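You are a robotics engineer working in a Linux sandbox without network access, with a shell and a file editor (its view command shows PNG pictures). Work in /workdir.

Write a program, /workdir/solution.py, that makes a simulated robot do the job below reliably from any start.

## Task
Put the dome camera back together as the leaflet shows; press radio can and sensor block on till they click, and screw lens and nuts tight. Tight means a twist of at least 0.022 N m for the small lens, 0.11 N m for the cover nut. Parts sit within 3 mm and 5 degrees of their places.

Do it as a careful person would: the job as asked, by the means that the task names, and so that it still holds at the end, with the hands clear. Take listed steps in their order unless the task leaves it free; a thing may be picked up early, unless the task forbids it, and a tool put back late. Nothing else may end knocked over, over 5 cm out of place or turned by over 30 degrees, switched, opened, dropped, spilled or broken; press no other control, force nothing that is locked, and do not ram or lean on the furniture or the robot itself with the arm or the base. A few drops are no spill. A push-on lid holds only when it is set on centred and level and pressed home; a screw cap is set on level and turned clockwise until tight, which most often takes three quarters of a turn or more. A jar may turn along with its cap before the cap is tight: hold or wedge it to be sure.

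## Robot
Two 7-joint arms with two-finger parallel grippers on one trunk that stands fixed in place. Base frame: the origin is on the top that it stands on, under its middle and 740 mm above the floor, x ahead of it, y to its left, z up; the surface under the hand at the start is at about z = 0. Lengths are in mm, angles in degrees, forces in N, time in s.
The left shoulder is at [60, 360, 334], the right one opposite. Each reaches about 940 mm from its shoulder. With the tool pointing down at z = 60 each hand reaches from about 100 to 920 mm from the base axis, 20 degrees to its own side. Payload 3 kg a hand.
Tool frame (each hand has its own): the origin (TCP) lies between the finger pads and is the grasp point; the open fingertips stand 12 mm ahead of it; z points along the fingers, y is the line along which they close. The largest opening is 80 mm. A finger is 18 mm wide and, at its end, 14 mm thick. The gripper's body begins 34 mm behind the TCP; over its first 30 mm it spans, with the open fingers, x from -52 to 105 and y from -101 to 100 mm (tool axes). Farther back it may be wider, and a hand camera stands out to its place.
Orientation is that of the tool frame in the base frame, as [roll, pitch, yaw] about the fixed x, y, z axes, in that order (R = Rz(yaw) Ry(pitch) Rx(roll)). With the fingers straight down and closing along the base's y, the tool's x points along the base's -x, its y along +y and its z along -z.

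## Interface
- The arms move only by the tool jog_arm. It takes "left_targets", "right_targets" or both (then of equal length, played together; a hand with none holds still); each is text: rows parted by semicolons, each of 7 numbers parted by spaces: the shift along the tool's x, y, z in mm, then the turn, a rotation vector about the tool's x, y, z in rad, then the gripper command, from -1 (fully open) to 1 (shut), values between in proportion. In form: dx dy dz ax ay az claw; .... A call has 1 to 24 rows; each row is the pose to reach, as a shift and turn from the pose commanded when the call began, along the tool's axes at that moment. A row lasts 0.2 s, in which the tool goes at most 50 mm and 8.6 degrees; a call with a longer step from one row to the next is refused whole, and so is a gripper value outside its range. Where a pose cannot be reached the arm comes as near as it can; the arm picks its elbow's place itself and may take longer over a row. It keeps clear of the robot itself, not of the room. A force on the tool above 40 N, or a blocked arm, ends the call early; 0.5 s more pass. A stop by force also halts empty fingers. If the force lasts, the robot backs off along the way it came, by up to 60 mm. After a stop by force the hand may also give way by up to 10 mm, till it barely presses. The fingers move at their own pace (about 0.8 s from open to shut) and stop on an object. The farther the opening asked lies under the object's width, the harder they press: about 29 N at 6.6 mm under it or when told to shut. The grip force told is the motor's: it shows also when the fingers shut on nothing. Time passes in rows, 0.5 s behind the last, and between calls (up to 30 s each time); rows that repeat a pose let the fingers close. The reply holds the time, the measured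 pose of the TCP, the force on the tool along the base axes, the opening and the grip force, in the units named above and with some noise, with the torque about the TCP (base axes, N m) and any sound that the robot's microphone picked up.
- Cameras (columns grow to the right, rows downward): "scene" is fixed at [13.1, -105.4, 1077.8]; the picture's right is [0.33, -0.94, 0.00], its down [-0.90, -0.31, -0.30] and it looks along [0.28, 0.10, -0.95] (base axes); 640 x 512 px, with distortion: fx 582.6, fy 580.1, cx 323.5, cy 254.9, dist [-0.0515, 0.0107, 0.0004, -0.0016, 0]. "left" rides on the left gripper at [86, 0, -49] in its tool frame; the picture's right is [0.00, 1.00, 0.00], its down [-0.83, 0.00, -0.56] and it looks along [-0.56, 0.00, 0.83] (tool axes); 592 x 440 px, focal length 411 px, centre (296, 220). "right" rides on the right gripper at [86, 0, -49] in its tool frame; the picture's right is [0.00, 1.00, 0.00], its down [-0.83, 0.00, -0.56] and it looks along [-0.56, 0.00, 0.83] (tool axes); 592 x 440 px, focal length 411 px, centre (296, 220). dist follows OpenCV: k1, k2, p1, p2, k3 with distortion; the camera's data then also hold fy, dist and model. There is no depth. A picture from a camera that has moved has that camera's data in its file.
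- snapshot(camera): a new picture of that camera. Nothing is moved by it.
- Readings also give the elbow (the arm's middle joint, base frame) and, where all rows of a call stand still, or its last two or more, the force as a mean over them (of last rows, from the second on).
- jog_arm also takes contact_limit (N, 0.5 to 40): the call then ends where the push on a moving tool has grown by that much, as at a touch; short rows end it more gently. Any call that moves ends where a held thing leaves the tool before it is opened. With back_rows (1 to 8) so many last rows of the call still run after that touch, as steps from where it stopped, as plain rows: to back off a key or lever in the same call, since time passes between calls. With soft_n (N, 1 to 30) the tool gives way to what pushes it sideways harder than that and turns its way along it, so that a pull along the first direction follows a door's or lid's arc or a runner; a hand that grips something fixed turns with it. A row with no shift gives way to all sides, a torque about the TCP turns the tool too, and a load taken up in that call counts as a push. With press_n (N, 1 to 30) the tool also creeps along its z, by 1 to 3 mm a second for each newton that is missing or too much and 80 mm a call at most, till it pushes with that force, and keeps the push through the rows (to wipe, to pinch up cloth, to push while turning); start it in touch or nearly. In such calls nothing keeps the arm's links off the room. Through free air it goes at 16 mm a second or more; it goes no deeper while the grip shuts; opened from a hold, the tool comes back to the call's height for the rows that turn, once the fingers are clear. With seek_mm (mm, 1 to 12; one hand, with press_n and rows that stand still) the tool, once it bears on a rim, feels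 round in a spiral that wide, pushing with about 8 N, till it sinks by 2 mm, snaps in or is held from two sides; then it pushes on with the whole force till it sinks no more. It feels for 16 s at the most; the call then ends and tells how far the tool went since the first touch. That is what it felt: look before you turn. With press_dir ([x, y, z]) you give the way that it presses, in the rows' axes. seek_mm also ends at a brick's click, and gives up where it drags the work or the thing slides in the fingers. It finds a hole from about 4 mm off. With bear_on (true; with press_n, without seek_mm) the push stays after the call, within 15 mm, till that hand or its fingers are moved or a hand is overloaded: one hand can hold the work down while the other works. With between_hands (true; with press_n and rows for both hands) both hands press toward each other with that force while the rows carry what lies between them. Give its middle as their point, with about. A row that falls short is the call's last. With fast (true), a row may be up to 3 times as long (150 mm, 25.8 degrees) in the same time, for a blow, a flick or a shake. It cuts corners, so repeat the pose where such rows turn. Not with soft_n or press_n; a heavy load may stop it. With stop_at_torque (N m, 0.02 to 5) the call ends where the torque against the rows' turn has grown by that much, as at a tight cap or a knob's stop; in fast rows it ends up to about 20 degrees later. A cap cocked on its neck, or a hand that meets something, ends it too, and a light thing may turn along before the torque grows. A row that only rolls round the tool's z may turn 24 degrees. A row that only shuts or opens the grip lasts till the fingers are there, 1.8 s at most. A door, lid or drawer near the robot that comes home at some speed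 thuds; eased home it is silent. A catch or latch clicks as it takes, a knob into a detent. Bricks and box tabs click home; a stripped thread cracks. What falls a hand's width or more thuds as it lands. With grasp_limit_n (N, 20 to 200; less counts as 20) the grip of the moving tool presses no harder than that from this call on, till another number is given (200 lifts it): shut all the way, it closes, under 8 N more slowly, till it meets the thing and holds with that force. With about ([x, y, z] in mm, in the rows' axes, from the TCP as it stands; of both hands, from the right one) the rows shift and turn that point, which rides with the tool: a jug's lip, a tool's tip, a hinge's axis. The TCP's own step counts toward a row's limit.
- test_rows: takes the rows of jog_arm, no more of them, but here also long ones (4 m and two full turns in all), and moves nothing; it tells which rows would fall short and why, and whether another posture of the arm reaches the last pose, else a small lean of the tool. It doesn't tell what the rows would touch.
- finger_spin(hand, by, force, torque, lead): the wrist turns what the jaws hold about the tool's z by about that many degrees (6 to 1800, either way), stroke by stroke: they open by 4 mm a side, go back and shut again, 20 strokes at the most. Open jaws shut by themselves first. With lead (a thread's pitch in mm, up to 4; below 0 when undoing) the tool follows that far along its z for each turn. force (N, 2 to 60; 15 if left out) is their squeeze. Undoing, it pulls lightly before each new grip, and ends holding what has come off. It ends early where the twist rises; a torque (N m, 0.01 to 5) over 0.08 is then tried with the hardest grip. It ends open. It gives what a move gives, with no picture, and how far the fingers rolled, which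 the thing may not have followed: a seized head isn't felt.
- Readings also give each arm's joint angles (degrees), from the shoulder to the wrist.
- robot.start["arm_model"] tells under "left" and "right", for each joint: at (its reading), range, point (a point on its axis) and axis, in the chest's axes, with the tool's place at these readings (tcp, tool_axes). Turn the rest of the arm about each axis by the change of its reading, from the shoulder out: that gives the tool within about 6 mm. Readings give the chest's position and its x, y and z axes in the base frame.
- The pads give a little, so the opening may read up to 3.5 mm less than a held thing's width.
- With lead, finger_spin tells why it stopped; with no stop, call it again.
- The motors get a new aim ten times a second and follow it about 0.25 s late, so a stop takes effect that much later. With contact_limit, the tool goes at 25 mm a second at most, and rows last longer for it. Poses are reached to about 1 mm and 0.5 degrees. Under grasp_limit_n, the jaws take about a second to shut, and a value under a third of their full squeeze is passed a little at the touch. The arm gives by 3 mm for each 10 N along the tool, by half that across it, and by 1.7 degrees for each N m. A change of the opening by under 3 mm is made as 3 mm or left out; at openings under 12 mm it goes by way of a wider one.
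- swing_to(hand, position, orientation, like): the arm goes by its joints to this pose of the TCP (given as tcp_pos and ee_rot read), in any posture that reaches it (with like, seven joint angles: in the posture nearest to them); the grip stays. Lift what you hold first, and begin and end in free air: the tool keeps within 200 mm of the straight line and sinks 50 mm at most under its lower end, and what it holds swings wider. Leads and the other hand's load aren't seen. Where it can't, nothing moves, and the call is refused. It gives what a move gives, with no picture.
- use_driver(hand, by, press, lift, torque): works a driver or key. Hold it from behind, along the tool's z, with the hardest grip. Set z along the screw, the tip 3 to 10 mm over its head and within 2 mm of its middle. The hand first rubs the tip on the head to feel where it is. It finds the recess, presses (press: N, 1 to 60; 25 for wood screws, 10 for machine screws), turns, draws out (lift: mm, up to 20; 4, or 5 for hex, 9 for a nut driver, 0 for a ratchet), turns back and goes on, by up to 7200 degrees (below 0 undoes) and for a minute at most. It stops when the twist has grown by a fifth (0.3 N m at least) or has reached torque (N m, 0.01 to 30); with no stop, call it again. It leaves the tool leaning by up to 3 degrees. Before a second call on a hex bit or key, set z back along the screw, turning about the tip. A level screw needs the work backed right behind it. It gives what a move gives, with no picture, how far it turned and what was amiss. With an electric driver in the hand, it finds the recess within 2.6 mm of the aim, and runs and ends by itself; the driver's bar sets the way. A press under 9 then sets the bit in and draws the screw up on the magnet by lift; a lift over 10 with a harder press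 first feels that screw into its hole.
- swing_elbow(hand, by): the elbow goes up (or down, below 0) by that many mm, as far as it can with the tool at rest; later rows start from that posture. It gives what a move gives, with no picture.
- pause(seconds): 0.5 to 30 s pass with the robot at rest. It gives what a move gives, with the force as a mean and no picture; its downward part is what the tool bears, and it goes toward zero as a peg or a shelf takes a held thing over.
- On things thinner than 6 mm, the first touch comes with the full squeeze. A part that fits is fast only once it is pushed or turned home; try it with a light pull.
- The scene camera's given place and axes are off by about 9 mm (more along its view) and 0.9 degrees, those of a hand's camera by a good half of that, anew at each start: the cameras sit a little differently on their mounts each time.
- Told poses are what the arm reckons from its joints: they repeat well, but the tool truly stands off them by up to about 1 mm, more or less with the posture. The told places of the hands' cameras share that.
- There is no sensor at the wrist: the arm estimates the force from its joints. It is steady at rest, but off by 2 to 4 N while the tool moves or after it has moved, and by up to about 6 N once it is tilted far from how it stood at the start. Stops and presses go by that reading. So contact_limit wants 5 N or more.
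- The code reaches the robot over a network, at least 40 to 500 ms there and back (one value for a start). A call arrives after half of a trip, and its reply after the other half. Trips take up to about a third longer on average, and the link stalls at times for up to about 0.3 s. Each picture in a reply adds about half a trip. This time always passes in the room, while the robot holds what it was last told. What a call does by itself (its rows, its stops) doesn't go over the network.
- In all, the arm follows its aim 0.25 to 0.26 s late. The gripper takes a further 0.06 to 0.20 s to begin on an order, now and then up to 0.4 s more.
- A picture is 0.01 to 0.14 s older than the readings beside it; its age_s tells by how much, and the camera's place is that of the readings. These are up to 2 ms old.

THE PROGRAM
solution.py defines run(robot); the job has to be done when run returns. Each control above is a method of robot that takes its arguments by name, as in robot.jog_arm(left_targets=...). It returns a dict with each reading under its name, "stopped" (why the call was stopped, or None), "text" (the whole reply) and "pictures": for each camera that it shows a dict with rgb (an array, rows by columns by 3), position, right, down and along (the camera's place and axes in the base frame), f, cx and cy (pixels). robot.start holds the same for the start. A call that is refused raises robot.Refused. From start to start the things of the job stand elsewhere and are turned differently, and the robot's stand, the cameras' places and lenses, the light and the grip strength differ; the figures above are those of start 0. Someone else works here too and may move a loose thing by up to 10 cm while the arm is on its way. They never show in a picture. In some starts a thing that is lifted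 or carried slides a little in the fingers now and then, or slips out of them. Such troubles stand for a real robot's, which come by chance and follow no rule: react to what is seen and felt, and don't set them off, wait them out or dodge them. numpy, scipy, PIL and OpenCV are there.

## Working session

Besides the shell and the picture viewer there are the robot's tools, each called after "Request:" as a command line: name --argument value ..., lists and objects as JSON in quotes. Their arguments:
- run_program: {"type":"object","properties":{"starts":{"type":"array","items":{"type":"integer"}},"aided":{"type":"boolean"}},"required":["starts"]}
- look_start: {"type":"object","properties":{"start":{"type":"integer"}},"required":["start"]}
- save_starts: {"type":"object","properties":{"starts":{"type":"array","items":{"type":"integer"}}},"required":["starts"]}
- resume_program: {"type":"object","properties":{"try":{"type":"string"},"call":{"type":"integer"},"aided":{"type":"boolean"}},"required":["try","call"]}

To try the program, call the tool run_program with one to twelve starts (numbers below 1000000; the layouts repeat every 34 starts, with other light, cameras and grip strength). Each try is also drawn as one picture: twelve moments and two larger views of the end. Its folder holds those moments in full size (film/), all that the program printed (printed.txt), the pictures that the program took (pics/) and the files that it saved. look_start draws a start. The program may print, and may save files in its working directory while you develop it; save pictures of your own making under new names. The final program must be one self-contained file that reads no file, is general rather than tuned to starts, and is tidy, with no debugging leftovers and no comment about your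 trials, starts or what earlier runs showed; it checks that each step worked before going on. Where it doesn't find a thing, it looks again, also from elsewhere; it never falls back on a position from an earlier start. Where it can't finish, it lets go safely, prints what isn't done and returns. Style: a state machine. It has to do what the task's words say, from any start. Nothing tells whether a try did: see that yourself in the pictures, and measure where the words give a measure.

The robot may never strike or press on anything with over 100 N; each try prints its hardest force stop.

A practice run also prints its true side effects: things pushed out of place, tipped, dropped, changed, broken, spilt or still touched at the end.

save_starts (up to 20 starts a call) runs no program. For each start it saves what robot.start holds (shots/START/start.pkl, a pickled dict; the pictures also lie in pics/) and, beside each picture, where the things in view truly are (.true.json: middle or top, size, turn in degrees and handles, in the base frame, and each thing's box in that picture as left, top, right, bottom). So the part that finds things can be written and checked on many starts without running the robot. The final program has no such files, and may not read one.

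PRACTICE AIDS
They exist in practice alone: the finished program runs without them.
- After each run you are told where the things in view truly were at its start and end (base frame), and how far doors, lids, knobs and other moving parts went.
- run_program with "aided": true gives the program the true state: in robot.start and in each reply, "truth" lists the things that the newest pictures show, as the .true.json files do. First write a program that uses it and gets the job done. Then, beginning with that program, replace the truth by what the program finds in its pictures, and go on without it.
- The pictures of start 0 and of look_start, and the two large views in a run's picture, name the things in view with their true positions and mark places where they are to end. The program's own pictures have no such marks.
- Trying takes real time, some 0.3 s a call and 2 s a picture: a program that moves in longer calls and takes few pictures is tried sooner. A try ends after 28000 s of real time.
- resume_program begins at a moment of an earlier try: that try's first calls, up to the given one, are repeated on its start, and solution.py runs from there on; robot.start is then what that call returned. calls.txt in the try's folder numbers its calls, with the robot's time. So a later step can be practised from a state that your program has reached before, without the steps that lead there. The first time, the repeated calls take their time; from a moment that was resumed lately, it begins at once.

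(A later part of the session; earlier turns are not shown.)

```bash
cd /workdir; cat src/c_shapes.py src/d_view.py
```

```text
# ---------------------------------------------------------------- shapes

# An edge point is a row: position, direction, tone (1 if brighter on its left seen from above, -1 if darker, else 0).

def circle(x, y, z, r, step, tone=0):
    angles = np.linspace(0, 2 * np.pi, max(12, 4 * round(1.5 * r / step)), endpoint=False)
    c, s, zero = np.cos(angles), np.sin(angles), np.zeros_like(angles)
    return np.stack([x + r * c, y + r * s, zero + z, -s, c, zero, zero + tone], 1)


def line(a, b, step, tone=0):
    a, b = np.array(a, float), np.array(b, float)
    count = max(1, round(norm(b - a) / step) - 1)
    rows = np.tile([*a, *unit(b - a), tone], (count, 1))
    rows[:, :3] += np.arange(1, count + 1)[:, None] * (b - a) / (count + 1)
    return rows


def slab_span(start, rate, low, high):
    """The stretch of each ray start + t * rate that lies between low and high."""
    rate = np.where(np.abs(rate) < 1e-9, 1e-9, rate)
    a, b = (low - start) / rate, (high - start) / rate
    return np.minimum(a, b), np.maximum(a, b)


class Piece:
    """An upright extrusion. rims names the edges that show; top and wall name the colours of its faces.

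    A shape is a list of pieces. A piece of no height is a mark on a face, and a clear one hides nothing.
    """

    def __init__(self, z0, z1, rims="top foot side", tone=0, top=None, wall=None, clear=False):
        self.z0, self.z1, self.rims, self.tone = z0, z1, rims.split(), tone
        self.top, self.wall, self.solid = top, wall, z1 > z0
        self.opaque = self.solid and not clear

    def levels(self):
        return [(z, up) for z, up, name in ((self.z1, 1, "top"), (self.z0, -1, "foot")) if name in self.rims]

    def distance(self, points):
        across = self.distance_across(points[..., :2])
        along = np.maximum(self.z0 - points[..., 2], points[..., 2] - self.z1)
        return np.hypot(np.maximum(across, 0), np.maximum(along, 0)) + np.minimum(np.maximum(across, along), 0)

    def skin(self, step):
        """Points over the piece's outer wall."""
        heights = np.linspace(self.z0, self.z1, 2 + int((self.z1 - self.z0) / step))
        return np.vstack([self.loop(1.0, z, step) for z in heights])

    def patches(self, step, eye, up):
        """(colour, points) pairs on the faces."""
        top = [self.loop(share, self.z1 + 0.1, step) for share in (0.35, 0.65)]
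        wall = [self.loop(1.02, self.z0 + share * (self.z1 - self.z0), step) for share in (0.35, 0.65)]
        return [(colour, np.vstack(points)) for colour, points in ((self.top, top), (self.wall, wall)) if colour]


class Round(Piece):
    """A cylinder, hollow if it has a bore."""

    def __init__(self, r, z0, z1, bore=0.0, at=(0, 0), **options):
        super().__init__(z0, z1, **options)
        self.r, self.bore, self.at = r, bore, np.array(at, float)

    def loop(self, share, z, step):
        return circle(*self.at, z, self.bore + share * (self.r - self.bore), step)[:, :3]

    def distance_across(self, points):
        radius = norm(points - self.at)
        return np.maximum(radius - self.r, self.bore - radius) if self.bore else radius - self.r

    def edges(self, eye, step):
        rows = [circle(*self.at, z, r, step, self.tone * up * out)
                for z, up in self.levels() for r, out in ((self.r, 1), (self.bore, -1)) if r]
        away = eye[:2] - self.at
        if "side" in self.rims and norm(away) > 1.02 * self.r:
            for sign in (-1, 1):
                angle = math.atan2(away[1], away[0]) + sign * math.acos(self.r / norm(away))
                x, y = self.at + self.r * vec(math.cos(angle), math.sin(angle))
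                rows.append(line((x, y, self.z0), (x, y, self.z1), step))
        return rows

    def _span(self, start, ray, r):
        p, d = start[:, :2] - self.at, ray[:, :2]
        a, b = dot(d, d) + 1e-12, dot(p, d)
        root = np.sqrt(np.maximum(b * b - a * (dot(p, p) - r * r), 0))
        return (-b - root) / a, (-b + root) / a

    def hides(self, start, ray):
        near, far = slab_span(start[:, 2], ray[:, 2], self.z0 + 0.05, self.z1 - 0.05)
        enter, leave = self._span(start, ray, self.r - 0.05)
        near, far = np.maximum(np.maximum(near, enter), 0), np.minimum(far, leave)
        inside = np.maximum(far - near, 0)
        if self.bore:
            enter, leave = self._span(start, ray, self.bore + 0.05)
            inside -= np.maximum(np.minimum(far, leave) - np.maximum(near, enter), 0)
        return inside > 0.01


class Knurl(Round):
    """A grooved wall of bright steel. It is grey only where it mirrors the room, not where it mirrors the ground."""

    def edges(self, eye, step):
        return [line((x, y, self.z0), (x, y, self.z1), step) for x, y, _ in self.loop(1.0, 0, 1.5 * step)]

    def patches(self, step, eye, up):
        top, wall = (points for _, points in super().patches(step / 2, eye, up))
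        points, normals = np.vstack([top, wall]), np.vstack([np.tile(Z, (len(top), 1)), unit(wall * (1, 1, 0))])
        rays = unit(points - eye)
        return [("grey", points[(rays - 2 * dot(rays, normals)[:, None] * normals) @ up > 0.15])]


class Prism(Piece):
    """A prism over a convex outline (counter-clockwise)."""

    def __init__(self, outline, z0, z1, **options):
        super().__init__(z0, z1, **options)
        self.outline = np.array(outline, float)
        self.sides = list(zip(self.outline, np.roll(self.outline, -1, 0)))
        self.normals = unit(np.array([(b[1] - a[1], a[0] - b[0]) for a, b in self.sides]))
        self.offsets = dot(self.outline, self.normals)

    def loop(self, share, z, step):
        middle = self.outline.mean(0)
        rim = np.vstack([np.linspace(a, b, 1 + int(share * norm(b - a) / step), endpoint=False) for a, b in self.sides])
        return np.c_[middle + share * (rim - middle), np.full(len(rim), z)]

    def distance_across(self, points):
        beyond = points @ self.normals.T - self.offsets
        farthest = beyond.max(-1)
        return np.where(farthest > 0, norm(np.maximum(beyond, 0)), farthest) if len(self.sides) == 4 else farthest

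    def edges(self, eye, step):
        rows = [line((*a, z), (*b, z), step, self.tone * up) for z, up in self.levels() for a, b in self.sides]
        if "side" in self.rims:
            rows += [line((*a, self.z0), (*a, self.z1), step) for a in self.outline]
        return rows

    def hides(self, start, ray):
        near, far = slab_span(start[:, 2], ray[:, 2], self.z0 + 0.05, self.z1 - 0.05)
        enter, leave = slab_span(start[:, :2] @ self.normals.T, ray[:, :2] @ self.normals.T, -1e4, self.offsets - 0.05)
        return np.minimum(far, leave.min(1)) - np.maximum(np.maximum(near, enter.max(1)), 0) > 0.01


def box(length, width, z0, z1, at=(0, 0), **options):
    corners = [(at[0] + i * length / 2, at[1] + j * width / 2) for i, j in ((1, 1), (-1, 1), (-1, -1), (1, -1))]
    return Prism(corners, z0, z1, **options)


def ring_mark(r, z, **options):
    return Round(r, z, z, rims="top", **options)


def box_mark(length, width, z, **options):
    return box(length, width, z, z, rims="top", **options)


def hidden_by(shape, points, eye):
    rays = unit(eye - points)
    hidden = np.zeros(len(points), bool)
    for piece in shape:
        if piece.opaque:
            hidden |= piece.hides(points, rays)
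    return hidden


def distance_to(shape, points):
    return np.min([piece.distance(points) for piece in shape if piece.solid], 0)


def skin_of(shape, step):
    return np.vstack([piece.skin(step) for piece in shape if piece.solid])


def finger_shape(gap):
    return [box(19, depth, z0, z1, at=(0, side * (gap / 2 + inner + depth / 2)))
            for side in (-1, 1) for inner, depth, z0, z1 in ((0, 15, -8, 12.5), (6, 22, -34, -8))]


# ---------------------------------------------------------------- pictures and edge fitting

# Hues as (log red/green, log blue/green) under white light.
HUES = {"mat": [(-0.31, -0.19), (-0.2, -0.26), (-0.45, -0.24)], "table": [(0.23, -0.32), (0.33, -0.5)],
        "grey": [(0, 0), (0.05, -0.06), (0, 0.12)], "blue": [(-0.45, 0.75), (-0.25, 0.45)],
        "orange": [(0.68, -1.1), (0.55, -0.8), (0.8, -1.6)], "brass": [(0.25, -1.1), (0.15, -0.8), (0.3, -1.6)],
        "red": [(0.9, 0.0), (0.5, -0.03)], "teal": [(-0.9, 0.0), (-0.6, -0.03)], "green": [(-0.75, -0.55), (-0.5, -0.5)],
        "violet": [(0.18, 0.56)]}
EDGE_BINS = 16


class View:
    """One picture of a hand's camera with the poses that belong to it."""

    def __init__(self, picture, tool, mount, gap, cast=(0, 0)):
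        self.image = picture["rgb"].astype(np.float32)
        self.soft = cv2.GaussianBlur(self.image, (0, 0), 0.7)
        self.f, self.centre = float(picture["f"]), vec(picture["cx"], picture["cy"])
        self.tool, self.camera, self.fingers, self.cast = tool, tool * mount, finger_shape(gap), cast

    @cached_property
    def chroma(self):
        level = np.log(cv2.GaussianBlur(self.image, (0, 0), 1.1) + 4)
        return level[..., ::2] - level[..., 1:2]

    @cached_property
    def colours(self):
        """For each colour's name, how far each pixel is of that colour."""
        u, v = (self.chroma[..., i] - np.float32(self.cast[i]) for i in range(2))
        far = {name: np.min([np.hypot(u - a, v - b) for a, b in hues], 0) for name, hues in HUES.items()}
        nearest = np.min(list(far.values()), 0)
        maps = {name: np.clip(1 - (value - nearest) / 0.08, 0, 1) for name, value in far.items()}
        ground = np.float32(np.maximum(maps["mat"], maps["table"]) == 1) + 1e-3
        level = np.log(self.soft.mean(2) + 4)
        level -= cv2.blur(level * ground, (141, 141)) / cv2.blur(ground, (141, 141))
        maps["dark"] = np.maximum(maps["grey"] * np.clip(1 - 4 * level, 0, 1), np.clip(-2.0 - 4 * level, 0, 1))
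        maps["light"] = maps["grey"] * np.clip(1 + 4 * level, 0, 1)
        maps["glossy"] = np.maximum(maps["green"], maps["light"])
        maps["hole"] = np.maximum(np.maximum(maps["mat"], maps["table"]), maps["dark"])
        return maps

    @cached_property
    def edge_maps(self):
        """For each direction, how clear an edge near each pixel is that runs across it: unsigned, rising, falling."""
        scale = 1 / (8 * (cv2.blur(self.soft.mean(2), (7, 7)) + 25))[..., None]
        gx, gy = cv2.Sobel(self.soft, -1, 1, 0) * scale, cv2.Sobel(self.soft, -1, 0, 1) * scale
        xx, xy, yy, bright_x, bright_y = dot(gx, gx), dot(gx, gy), dot(gy, gy), gx.sum(2), gy.sum(2)
        maps = []
        for angle in np.arange(EDGE_BINS // 2) * 2 * math.pi / EDGE_BINS:
            c, s = math.cos(angle), math.sin(angle)
            across = np.abs(c * c * xx + 2 * c * s * xy + s * s * yy)
            clear = edge_weight(np.sqrt(across) - 1.2 * np.sqrt(np.abs(xx + yy - across)))
            rising = c * bright_x + s * bright_y > 0
            maps.append([cv2.GaussianBlur(m, (0, 0), 0.7) for m in (clear, clear * rising, clear * ~rising)])
        return maps

    @cached_property
    def wide_edge_maps(self):
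        return np.array([[cv2.dilate(m, np.ones((4, 4))) for m in tones] for tones in self.edge_maps])

    def pixels(self, in_camera):
        return in_camera[..., :2] / np.maximum(in_camera[..., 2:], 1.0) * self.f + self.centre

    def project(self, points):
        return self.pixels(self.camera.inv()(points))

    def on_level(self, pixels, z):
        """Where the rays through these pixels meet the level z."""
        pixels = np.asarray(pixels, float)
        rays = np.concatenate([(pixels - self.centre) / self.f, np.ones((*pixels.shape[:-1], 1))], -1) @ self.camera.R.T
        return self.camera.p + rays * ((z - self.camera.p[2]) / np.minimum(rays[..., 2:], -1e-3))

    def sample(self, pixels, image=None):
        spots = pixels.reshape(-1, 2).astype(np.float32)
        padded = np.zeros((-(-max(len(spots), 1) // 1024) * 1024, 2), np.float32)
        padded[:len(spots)] = spots
        values = cv2.remap(self.soft if image is None else image, padded.reshape(-1, 1024, 2), None,
                           cv2.INTER_LINEAR, borderMode=cv2.BORDER_REPLICATE)
        return values.reshape(len(padded), -1)[:len(spots)].reshape(*pixels.shape[:-1], -1)

    def shows(self, points, others=(), border=4):
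        """Which points lie in the picture and are not behind the fingers or the other (shape, pose) pairs."""
        local = self.camera.inv()(points)
        pixels, size = self.pixels(local), self.image.shape[1::-1]
        seen = (local[:, 2] > 20) & (pixels > border).all(1) & (pixels < vec(*size) - 1 - border).all(1)
        for shape, pose in ((self.fingers, self.tool), *others):
            back = pose.inv()
            seen &= ~hidden_by(shape, back(points), back(self.camera.p))
        return seen

    def outline(self, shape, pose, others=(), spacing=4.0):
        """Visible edge points of a shape with their directions, in the shape's own axes."""
        eye = pose.inv()(self.camera.p)
        step = spacing * norm(eye) / self.f
        rows = np.vstack([row for piece in shape for row in piece.edges(eye, step)])
        return rows[self.shows(pose(rows[:, :3]), others) & ~hidden_by(shape, rows[:, :3], eye)]

    def patches(self, shape, pose, others=()):
        """(colour, pixel) for visible points on the shape's coloured faces."""
        eye = pose.inv()(self.camera.p)
        found = []
        for colour, points in [pair for piece in shape for pair in piece.patches(7 * norm(eye) / self.f, eye, pose.R[2])]:
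            seen = self.shows(pose(points), others) & ~hidden_by(shape, points, eye)
            found += [(colour, pixel) for pixel in self.project(pose(points[seen]))]
        return found

    def sweep(self, samples, reach):
        """Mean of (map, pixel) samples for each shift of the pixels by up to reach."""
        total, (height, width) = np.zeros((2 * reach + 1,) * 2, np.float32), self.image.shape[:2]
        for image, (u, v) in samples:
            u, v = round(u) - reach, round(v) - reach
            patch = image[max(v, 0):min(v + len(total), height), max(u, 0):min(u + len(total), width)]
            total[max(-v, 0):max(-v, 0) + patch.shape[0], max(-u, 0):max(-u, 0) + patch.shape[1]] += patch
        return total / max(len(samples), 1)

    def edge_points(self, shape, pose, others):
        """Visible edge points of a shape, with the direction and the tone by which each picks its edge map."""
        rows = self.outline(shape, pose, others, spacing=5.0)
        _, _, across = self.edge_frames(rows, self.camera.inv() * pose)
        bins = np.round(np.arctan2(across[:, 1], across[:, 0]) * EDGE_BINS / (2 * np.pi)).astype(int) % EDGE_BINS
        tones = (rows[:, 6] * np.where(bins < EDGE_BINS // 2, 1, -1)).astype(int)
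        return pose(rows[:, :3]), bins % (EDGE_BINS // 2), tones

    def likeness(self, shape, pose, reach, others=()):
        """How well edges and colours agree with the shape, for each shift of it in the picture by up to reach."""
        points, bins, tones = self.edge_points(shape, pose, others)
        edges = [(self.edge_maps[b][t], spot) for b, t, spot in zip(bins, tones, self.project(points).tolist())]
        colours = [(self.colours[colour], pixel.tolist()) for colour, pixel in self.patches(shape, pose, others)]
        return self.sweep(edges, reach) * (0.15 + 0.85 * self.sweep(colours, reach)) * min(1.0, len(points) / 12)

    def evidence(self, shape, pose, shifts, others=()):
        """For each shift of the shape in the room, how many of its edge points speak for it rather than against."""
        points, bins, tones = self.edge_points(shape, pose, others)
        spots = np.clip(self.project(points + shifts[:, None]).round(), 0, vec(*self.image.shape[1::-1]) - 1).astype(int)
        return (self.wide_edge_maps[bins, tones, spots[..., 1], spots[..., 0]] - 0.3).sum(1)

    def search(self, shape, pose, reach, others=()):
        """The best likeness within reach pixels, and the pose slid level to there."""
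        likeness = self.likeness(shape, pose, reach, others)
        row, column = np.unravel_index(likeness.argmax(), likeness.shape)
        spot = self.on_level(self.project(pose.p) + (column - reach, row - reach), pose.p[2])
        return float(likeness.max()), Pose(spot, pose.R)

    def edge_frames(self, rows, in_camera):
        """Pixels of edge points, and unit vectors along and across the edges."""
        spots = self.pixels(in_camera(rows[:, :3]))
        along = unit(self.pixels(in_camera(rows[:, :3] + 0.05 * rows[:, 3:6])) - spots)
        return spots, along, along[:, ::-1] * (1, -1)

    def match(self, spots, along, across, tone, reach):
        """Offset across each edge to the best step in colour, and that step's contrast."""
        offsets = np.arange(-reach - 1, reach + 1.01, 0.5)
        strip = (spots[:, None, None] + offsets[:, None, None] * across[:, None, None]
                 + vec(-1.3, 0, 1.3)[:, None] * along[:, None, None])
        profile = self.sample(strip).mean(2)
        change = profile[:, 2:] - profile[:, :-2]
        slope = norm(change) * (change.sum(-1) * tone[:, None] >= 0) / (profile.mean((1, 2))[:, None] + 25)
        before, middle, after = slope[:, :-2], slope[:, 1:-1], slope[:, 2:]
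        offsets = offsets[2:-2]
        merit = np.sqrt(middle) * ((middle >= before) & (middle >= after)) * np.exp(-(offsets / reach) ** 2)
        rows, best = np.arange(len(spots)), merit.argmax(1)
        a, b, c = before[rows, best], middle[rows, best], after[rows, best]
        shift = np.clip(0.5 * (a - c) / np.minimum(a - 2 * b + c, -1e-9), -0.5, 0.5)
        return offsets[best] + 0.5 * shift, b * (merit[rows, best] > 0)


def edge_weight(contrast):
    return np.clip((contrast - 0.02) / 0.08, 0, 1)


def fit_edges(shape, views, placed, spread, reaches, others=()):
    """Parameters x that lay the shape's edges on the pictures; placed(x, view) gives (shape pose, camera pose).

    Also returns the share of the edge points that found a clear edge close by, and their number.
    """
    x, support, count = np.zeros(len(spread)), 0.0, 0
    prior = np.diag(1 / np.asarray(spread, float) ** 2)

    def in_camera(values, view):
        pose, camera = placed(values, view)
        return camera.inv() * pose

    for reach in reaches:
        slopes, offsets, weights = [], [], []
        for view in views:
            pose, view.camera = placed(x, view)
            rows = view.outline(shape, pose, others)
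            if len(rows) < 6:
                continue
            spots, along, across = view.edge_frames(rows, in_camera(x, view))
            offset, contrast = view.match(spots, along, across, rows[:, 6], reach)
            moved = [view.pixels(in_camera(x + step, view)(rows[:, :3])) for step in 1e-4 * np.eye(len(x))]
            slopes.append(dot(np.array(moved) - spots, across).T / 1e-4)
            offsets.append(offset)
            weights.append(edge_weight(contrast))
        if not slopes:
            return x, 0.0, 0
        J, offset, weight = np.vstack(slopes), np.concatenate(offsets), np.concatenate(weights)
        step = np.zeros_like(x)
        for scale in (reach, reach / 2, reach / 3, reach / 4):
            trust = weight / (1 + ((offset - J @ step) / scale) ** 2) ** 2
            step = np.linalg.solve((J.T * trust) @ J + prior, (J.T * trust) @ offset - prior @ x)
        x = x + step
        support, count = float(np.mean(weight * (np.abs(offset - J @ step) < 1.0))), len(offset)
    return x, support, count


class Fit:
    """A shape's pose as fitted to pictures, moving only within spread (3 shifts in mm, 3 turns in degrees)."""

    def __init__(self, shape, views, guess, spread, reaches=(5, 3, 2), others=(), axes=None):
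        axes = np.eye(3) if axes is None else axes
        spread = np.array(spread, float) * np.repeat([1, math.pi / 180], 3)
        free = spread > 0

        def pose_at(x):
            step = np.zeros(6)
            step[free] = x
            return guess.nudged(np.r_[axes @ step[:3], axes @ step[3:]])

        x, self.support, self.count = fit_edges(shape, views, lambda x, view: (pose_at(x), view.camera),
                                                spread[free], reaches, others)
        self.pose = pose_at(x)
```

```bash
cd /workdir; cat src/e_parts.py; cat dev/t45.py dev/t46.py
```

```text
# ---------------------------------------------------------------- the kit

MAT_TOP = 8.0
STUDS = ((61, 0), (-35, 50), (-35, -50))


class Kind:
    """A kind of part, standing on z = 0.

    symmetry is the turn after which it looks the same (0 if round). It is gripped by the section of its shape
    given as (length, width, z0, z1), with the fingertips at the height tips; jaws lists the closing directions
    that suit its place. perch is the height of the kit's holder for it. keys counts the last pieces of the shape,
    if they alone tell the turn of a round body. typical is the likeness that a true match reaches. A reversible
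    part looks the same upside down. finish holds pieces that help to recognise it but not to measure its place.
    """

    def __init__(self, name, hue, symmetry, shape, section=None, tips=0.0, jaws=(0, 90), perch=0.0, tumbles=True,
                 keys=0, typical=0.7, soft=False, reversible=False, finish=()):
        self.name, self.hue, self.symmetry, self.shape = name, hue, symmetry, shape
        self.section, self.tips, self.jaws, self.perch, self.tumbles = section, tips, jaws, perch, tumbles
        self.keys, self.typical, self.soft, self.reversible = shape[len(shape) - keys:], typical, soft, reversible
        self.looks, self.skin = [*shape, *finish], skin_of(shape, 5.0)
        self.height, self.radius = self.skin[:, 2].max(), norm(self.skin[:, :2]).max()
        self.middle = vec(0, 0, self.height / 2)
        foot = self.skin[self.skin[:, 2] < 0.5, :2]
        self.tipping = math.degrees(math.atan2(np.abs(foot).max(0).min(), self.height / 2))
        self.stepped = bool(section) and np.abs(foot[:, 0]).max() > section[0] / 2 + 1

    @cached_property
    def core(self):
        """Points that the pads should cover: along the axis of a round section, throughout a square one."""
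        length, width, z0, z1 = self.section
        shares = np.linspace(-1, 1, 6) if self.symmetry and not self.keys else np.zeros(1)
        return grid(shares * (length / 2 - 2), shares * (width / 2 - 2), np.linspace(z0, z1, 12))

    def closings(self, jaws):
        """(direction, width) for closing on the section along these directions, or any if it is round."""
        directions = sorted({(jaw + back) % 360 for jaw in jaws for back in (0, 180)}) if self.symmetry else range(0, 360, 15)
        return [(jaw, self.section[jaw % 180 == 90]) for jaw in directions]

    def resting(self, R, xy, level):
        """The pose with these axes that has its middle over xy and its lowest point at level."""
        return Pose(np.r_[(xy[:2] - (R @ self.middle)[:2]), level - (self.skin @ R[2]).min()], R)

    def attitudes(self, way):
        """Axes for all turns of a part that is "upright", "lying" or "inverted"."""
        period = 0 if self.keys else self.symmetry
        poised = {"upright": [np.eye(3)], "inverted": [turn(X, 180)],
                  "lying": [turn(X, 90) @ turn(Z, roll) for roll in range(0, period or 1, 90) if self.tumbles]}[way]
        yaws = np.arange(0, 360 if way == "lying" else period or 1, min(15, 300 / self.radius))
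        return [turn(Z, yaw) @ R for R in poised for yaw in yaws]


BASE = Kind("dome base", "grey", 360, [
    Round(78, 0, 13.6, bore=70, rims=""), Round(72.7, 13.6, 16, bore=70, rims=""),
    Round(70, 0, 6, rims="", top="grey"),
    ring_mark(78, 13.6, tone=1), ring_mark(72.7, 13.6, tone=-1), ring_mark(70, 16, tone=1), ring_mark(70, 6, tone=1),
    *[Round(2.5, 6, 59, at=at, rims="side", clear=True) for at in STUDS], *[ring_mark(1.5, 60, at=at) for at in STUDS],
    Round(16.6, 6, 10.5, bore=14.5, at=(-38, 0), rims="top foot", tone=1),
    box_mark(34.8, 22.9, 9.5, at=(14, -36), tone=1), box_mark(31.5, 19.5, 9.5, at=(14, -36), tone=-1),
    *[box(1.65, 22.9, 6, 9.5, at=(14 + side * 16.6, -36), rims="") for side in (-1, 1)],
    *[box(34.8, 1.7, 6, 9.5, at=(14, -36 + side * 10.6), rims="") for side in (-1, 1)],
    Round(4.7, 6, 8.5, at=(14, 2), tone=1), Round(2.5, 8.5, 14, at=(14, 2), tone=1),
    Round(3.4, 6, 8.5, at=(14, 38), tone=1), Round(1.25, 8.5, 14, at=(14, 38), tone=1),
    box(21.3, 7.4, 6, 8.5, at=(14, 20), rims="top foot", tone=1)], keys=19)
BASE_RIM = BASE.shape[:7]

SPEAKER = Kind("loudspeaker", "grey", 0, [
    Round(14, 0, 11.2, rims="side"), ring_mark(14, 11.2, tone=1), Round(12.3, 11.2, 12.1, rims="top", tone=-1, top="dark")],
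    (27.5, 27.5, 0, 11), tips=5.7)
DESICCANT = Kind("desiccant block", "orange", 180, [box(29.8, 17.8, 0, 11.8, top="orange", wall="orange")],
                 (30, 18, 0, 12), tips=5, reversible=True)
POWER = Kind("power board", "blue", 360, [
    box(48, 30, 0, 1.6, rims="top", top="blue"), box(15.8, 17.8, 1.6, 12.7),
    box(19, 6.8, 1.6, 12.9, rims="top", tone=-1, top="dark"),
    *[Round(4, 12.7, 12.7, at=(0, side * 6.2), rims="", top="brass") for side in (-1, 1)],
    ring_mark(2.9, 1.6, at=(-18, 0), top="hole"), ring_mark(1.6, 1.6, at=(18, 0))],
    (19, 18, 2, 13), tips=4, jaws=(90,), tumbles=False)
SPACER = Kind("brass spacer", "brass", 0, [
    Round(6.3, 0, 20, bore=3, rims="", top="brass", wall="brass"), Round(6.3, 0, 20, clear=True),
    ring_mark(3.5, 20, tone=-1), ring_mark(3.2, 0, tone=1)], (12.7, 12.7, 4, 20), tips=12.5, reversible=True)
MAINBOARD = Kind("mainboard", "glossy", 360, [
    Prism([(68, 3), (39.5, 31.5), (25.2, 43.5), (8.7, 49.6), (-36.9, 58), (-42.1, 53.2), (-50.3, 0),
           (-42.1, -53.2), (-36.9, -58), (8.7, -49.6), (25.2, -43.5), (39.5, -31.5), (68, -3)],
          0, 1.6, rims="top", top="glossy"),
    box(19.6, 19.6, 1.6, 10.8, tone=-1, wall="dark"), box_mark(12.5, 12.5, 10.8, tone=1),
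    box(6, 12, 1.6, 6.6, at=(-39, 0), tone=1), *[ring_mark(2.9, 1.6, at=at, tone=-1) for at in STUDS]],
    (19.8, 19.8, 2, 11), tips=3.2, perch=6.4, tumbles=False, typical=0.45)
BLOCK = Kind("sensor block", "teal", 90, [box(27.9, 27.9, 0, 13.8, top="teal", wall="teal"), Round(6, 13.8, 20, top="dark")],
             (28, 28, 0, 14), tips=3.5)
CAN = Kind("radio can", "grey", 180, [box(17.8, 11.8, 0, 12.8, rims="foot side"), box_mark(17.8, 11.8, 12.8, tone=1, top="light")],
           (18, 12, 0, 13), tips=3.5)
LENS = Kind("small lens", "grey", 0, [
    Round(8.9, 0, 17.5, wall="dark"), ring_mark(7.6, 18, tone=1), ring_mark(6.4, 18, tone=-1, top="violet")],
    (18, 18, 0, 18), tips=5)
RING = Kind("infrared ring", "red", 30, [
    Round(20.8, 0, 6.2, bore=10, top="red", wall="red"),
    *[ring_mark(1.6, 7.5, at=(turn(Z, angle) @ X)[:2] * 17.5, tone=1) for angle in range(0, 360, 30)]],
    (42, 42, 0, 6), tips=-1, jaws=range(0, 180, 15), perch=6.6, tumbles=False, keys=12)
HOOD = Kind("lens hood", "grey", 0, [
    Round(13.9, 0, 8.7, clear=True), Round(13.9, 0, 8.7, bore=9.6, rims="", top="grey", wall="dark"),
    ring_mark(10.1, 8.7, tone=-1)], (28, 28, 0, 9), tips=2.8, soft=True)
LINER = Kind("black liner", "grey", 0, [
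    Round(29.2, 0, 14.1, clear=True), Round(29.2, 0, 14.1, bore=21.9, rims="", wall="dark"),
    Round(24.6, 14.1, 22.2, bore=21.9, rims="top side", top="dark")], (58.4, 58.4, 0, 14), tips=4, typical=0.45)
BUBBLE = Kind("clear bubble", "grey", 0, [
    Round(29.8, 0, 2, bore=25.7, rims="foot", top="grey"), ring_mark(25.7, 2, tone=-1),
    *[Round(r, z0, z1, rims="", clear=True) for r, z0, z1 in ((27, 2, 22), (25, 22, 30), (19, 30, 36), (12, 36, 39))]],
    (54, 54, 2, 16), tips=4, tumbles=False)
COVER = Kind("dome cover", "grey", 360, [
    Round(77.9, 0, 34.2, rims="foot side", clear=True), Round(77.9, 0, 34.2, bore=27.5, rims="", top="grey"),
    ring_mark(77.9, 34.2, tone=1), Round(29.8, 34.2, 43.9, bore=27.5),
    *[ring_mark(3, 34.2, at=at, tone=-1) for at in STUDS]],
    (59.6, 59.6, 34, 44), tips=35.7, jaws=range(0, 180, 15), tumbles=False, keys=3)
NUT = Kind("cover nut", "grey", 0, [
    Round(7, 0, 3.2, rims="foot side"), Round(9.8, 3.2, 14.1),
    ring_mark(2.7, 14.1, tone=-1, top="hole"), ring_mark(2.7, 0, tone=1)], (19.8, 19.8, 3, 14), tips=4.5,
    finish=[Knurl(9.8, 3.2, 14.1, top="grey", wall="grey", clear=True)])

# What shows of the studs once the cover is on.
STUD_ENDS = [piece for at in STUDS for piece in (Round(2.5, 34.2, 45.2, at=at, rims="side"), ring_mark(1.5, 46.2, at=at))]


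class Thing:
    """A part in the room; score tells how surely it was recognised."""

    def __init__(self, kind, pose, score=1.0):
        self.kind, self.pose, self.score = kind, pose, score

    @property
    def middle(self):
        return self.pose(self.kind.middle)

    @property
    def body(self):
        return self.kind.shape, self.pose

    def topped(self, toward):
        """Itself, or turned end over end if it looks the same so and its top then points toward that side."""
        if self.kind.reversible and self.pose.R[:, 2] @ toward < 0:
            return Thing(self.kind, self.pose * Pose(2 * self.kind.middle, turn(X, 180)), self.score)
        return self


class Thread:
    """A screw thread: its pitch, the turns till it is home, the twist to tighten it with and the squeeze for that."""

    def __init__(self, pitch, turns, twist, squeeze):
        self.pitch, self.turns, self.twist, self.squeeze = pitch, turns, twist, squeeze


class Step:
    """One part's place on its host. It begins to engage entry mm above that place, and sinks freely to landing."""

    def __init__(self, kind, host, place, entry, clicks=False, thread=None):
        self.kind, self.host, self.place, self.entry, self.clicks, self.thread = kind, host, place, entry, clicks, thread
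        self.landing = thread.pitch * thread.turns if thread else 1.5 if clicks else 0.0


STEPS = [
    Step(SPEAKER, BASE, flat(-38, 0, 6), 4.5),
    Step(DESICCANT, BASE, flat(14, -36, 6), 3.5),
    Step(POWER, BASE, flat(14, 20, 8.5, 90), 6.5),
    *[Step(SPACER, BASE, flat(*at, 6), 54) for at in STUDS],
    Step(MAINBOARD, BASE, flat(0, 0, 26), 34),
    Step(BLOCK, MAINBOARD, flat(0, 0, 4.9), 6, clicks=True),
    Step(CAN, MAINBOARD, flat(-39, 0, 1.9, 90), 5, clicks=True),
    Step(LENS, MAINBOARD, flat(0, 0, 18.9), 7, thread=Thread(0.5, 3, 0.065, 20)),
    Step(RING, MAINBOARD, flat(0, 0, 18.9), 18),
    Step(HOOD, MAINBOARD, flat(0, 0, 25.1), 12),
    Step(LINER, MAINBOARD, flat(0, 0, 1.6), 32),
    Step(BUBBLE, LINER, flat(0, 0, 15.5), 10),
    Step(COVER, BASE, flat(0, 0, 13.8), 68),
    *[Step(NUT, COVER, flat(*at, 34.2), 12.2, thread=Thread(0.8, 6, 0.16, 60)) for at in STUDS]]
from vis import *
import os
CASES=[('025_start2',(191,-463,10),0),('025_start24',(388,1,18),114),('025_start17',(127,-170,10),0),('024_start23',(176,-269,10),0),('020_start23',(176,-269,10),0),('024_start2',(191,-463,10),0)]
def items(per=7):
    if not os.path.exists('/tmp/nuts.pkl'):
        out=[]
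        for run,at,first in CASES:
            c=[]
            for f in sorted(glob.glob(f'../runs/{run}/v*.pkl')):
                n=int(f[-7:-4])
                if n<first or (run=='025_start17' and n>262): continue
                v=loadv(f); p=vec(*at)[None]
                if v.d['state']!='calibrate' and not v.held and v.shows(p,[t.body for t in v.room.fitted+[l for l in v.room.loose if norm(l.middle-p[0])>30]],25)[0]: c.append((round(norm(p[0]-v.camera.p)),f,at))
            c=sorted(c); out+=c[::max(1,-(-len(c)//per))]
        pickle.dump(out,open('/tmp/nuts.pkl','wb'))
    return pickle.load(open('/tmp/nuts.pkl','rb'))
if __name__=='__main__':
  for d,f,at in items():
    v=loadv(f); at=vec(*at); others=[t.body for t in v.room.fitted]
    pk=hue_peaks(NUT,v); spots=v.on_level(pk,at[2]); ok=v.room.open_ground(spots); dd=norm(spots[ok]-at)
    rank=int(dd.argmin()) if len(dd) and dd.min()<12 else -1
    th=spot_things(v,[NUT],v.room); true=[t for t in th if norm(t.middle-at)<14]; gh=[t for t in th if norm(t.middle-at)>=14 and all(norm((t.middle-l.middle)[:2])>l.kind.radius+8 or l.score<0.9 for l in v.room.loose)]
    t=identify(NUT,[v],at,v.room,8,others)
    print(f[8:],d,'rank',rank,'spot',[(round(t.score,2),round(t.pose.tilt)) for t in true],'ghost',sorted([round(t.score,2) for t in gh])[::-1][:2],'| id %.2f t%.0f'%(t.score,t.pose.tilt),t.pose.R[:,2].round(1),(t.middle-at).round())
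from t45 import *
AX={'start2':vec(0.03,-1,0),'start24':vec(-0.87,0.5,0),'start17':vec(-1,0.09,0),'start23':vec(-1,0.03,0)}
def true(f,at):
    a=AX[f.split('/')[-2].split('_')[1]]; R=turn(Z,math.degrees(math.atan2(a[1],a[0])))@turn(Y,90)
    return NUT.resting(R,vec(*at),at[2]-10+0)
if __name__=='__main__':
  ims=[];L=[]
  for d,f,at in items():
    v=loadv(f); P=true(f,at); others=[t.body for t in v.room.fitted]
    P=sought(NUT.looks,v,P,3,others)[1]; P=Fit(NUT.shape,[v],P,(1,1,.05,0,0,4),(3,2),others).pose
    pts,bins,tones=v.edge_points(NUT.looks,P,others)
    e=v.sweep([(v.edge_maps[b][t],s) for b,t,s in zip(bins,tones,v.project(pts).tolist())],1).max()
    c=v.sweep([(v.colours[c],p.tolist()) for c,p in v.patches(NUT.looks,P,others)],1).max()
    print(f[8:],d,'edge %.2f col %.2f'%(e,c))
    if len(ims)<20: ims.append(cv2.resize(draw(v,[(NUT.shape,P)],4,int(4*34*411/d)//2*2),(200,200))); L.append(f[12:-4])
  mont(ims,5,labels=L)
```

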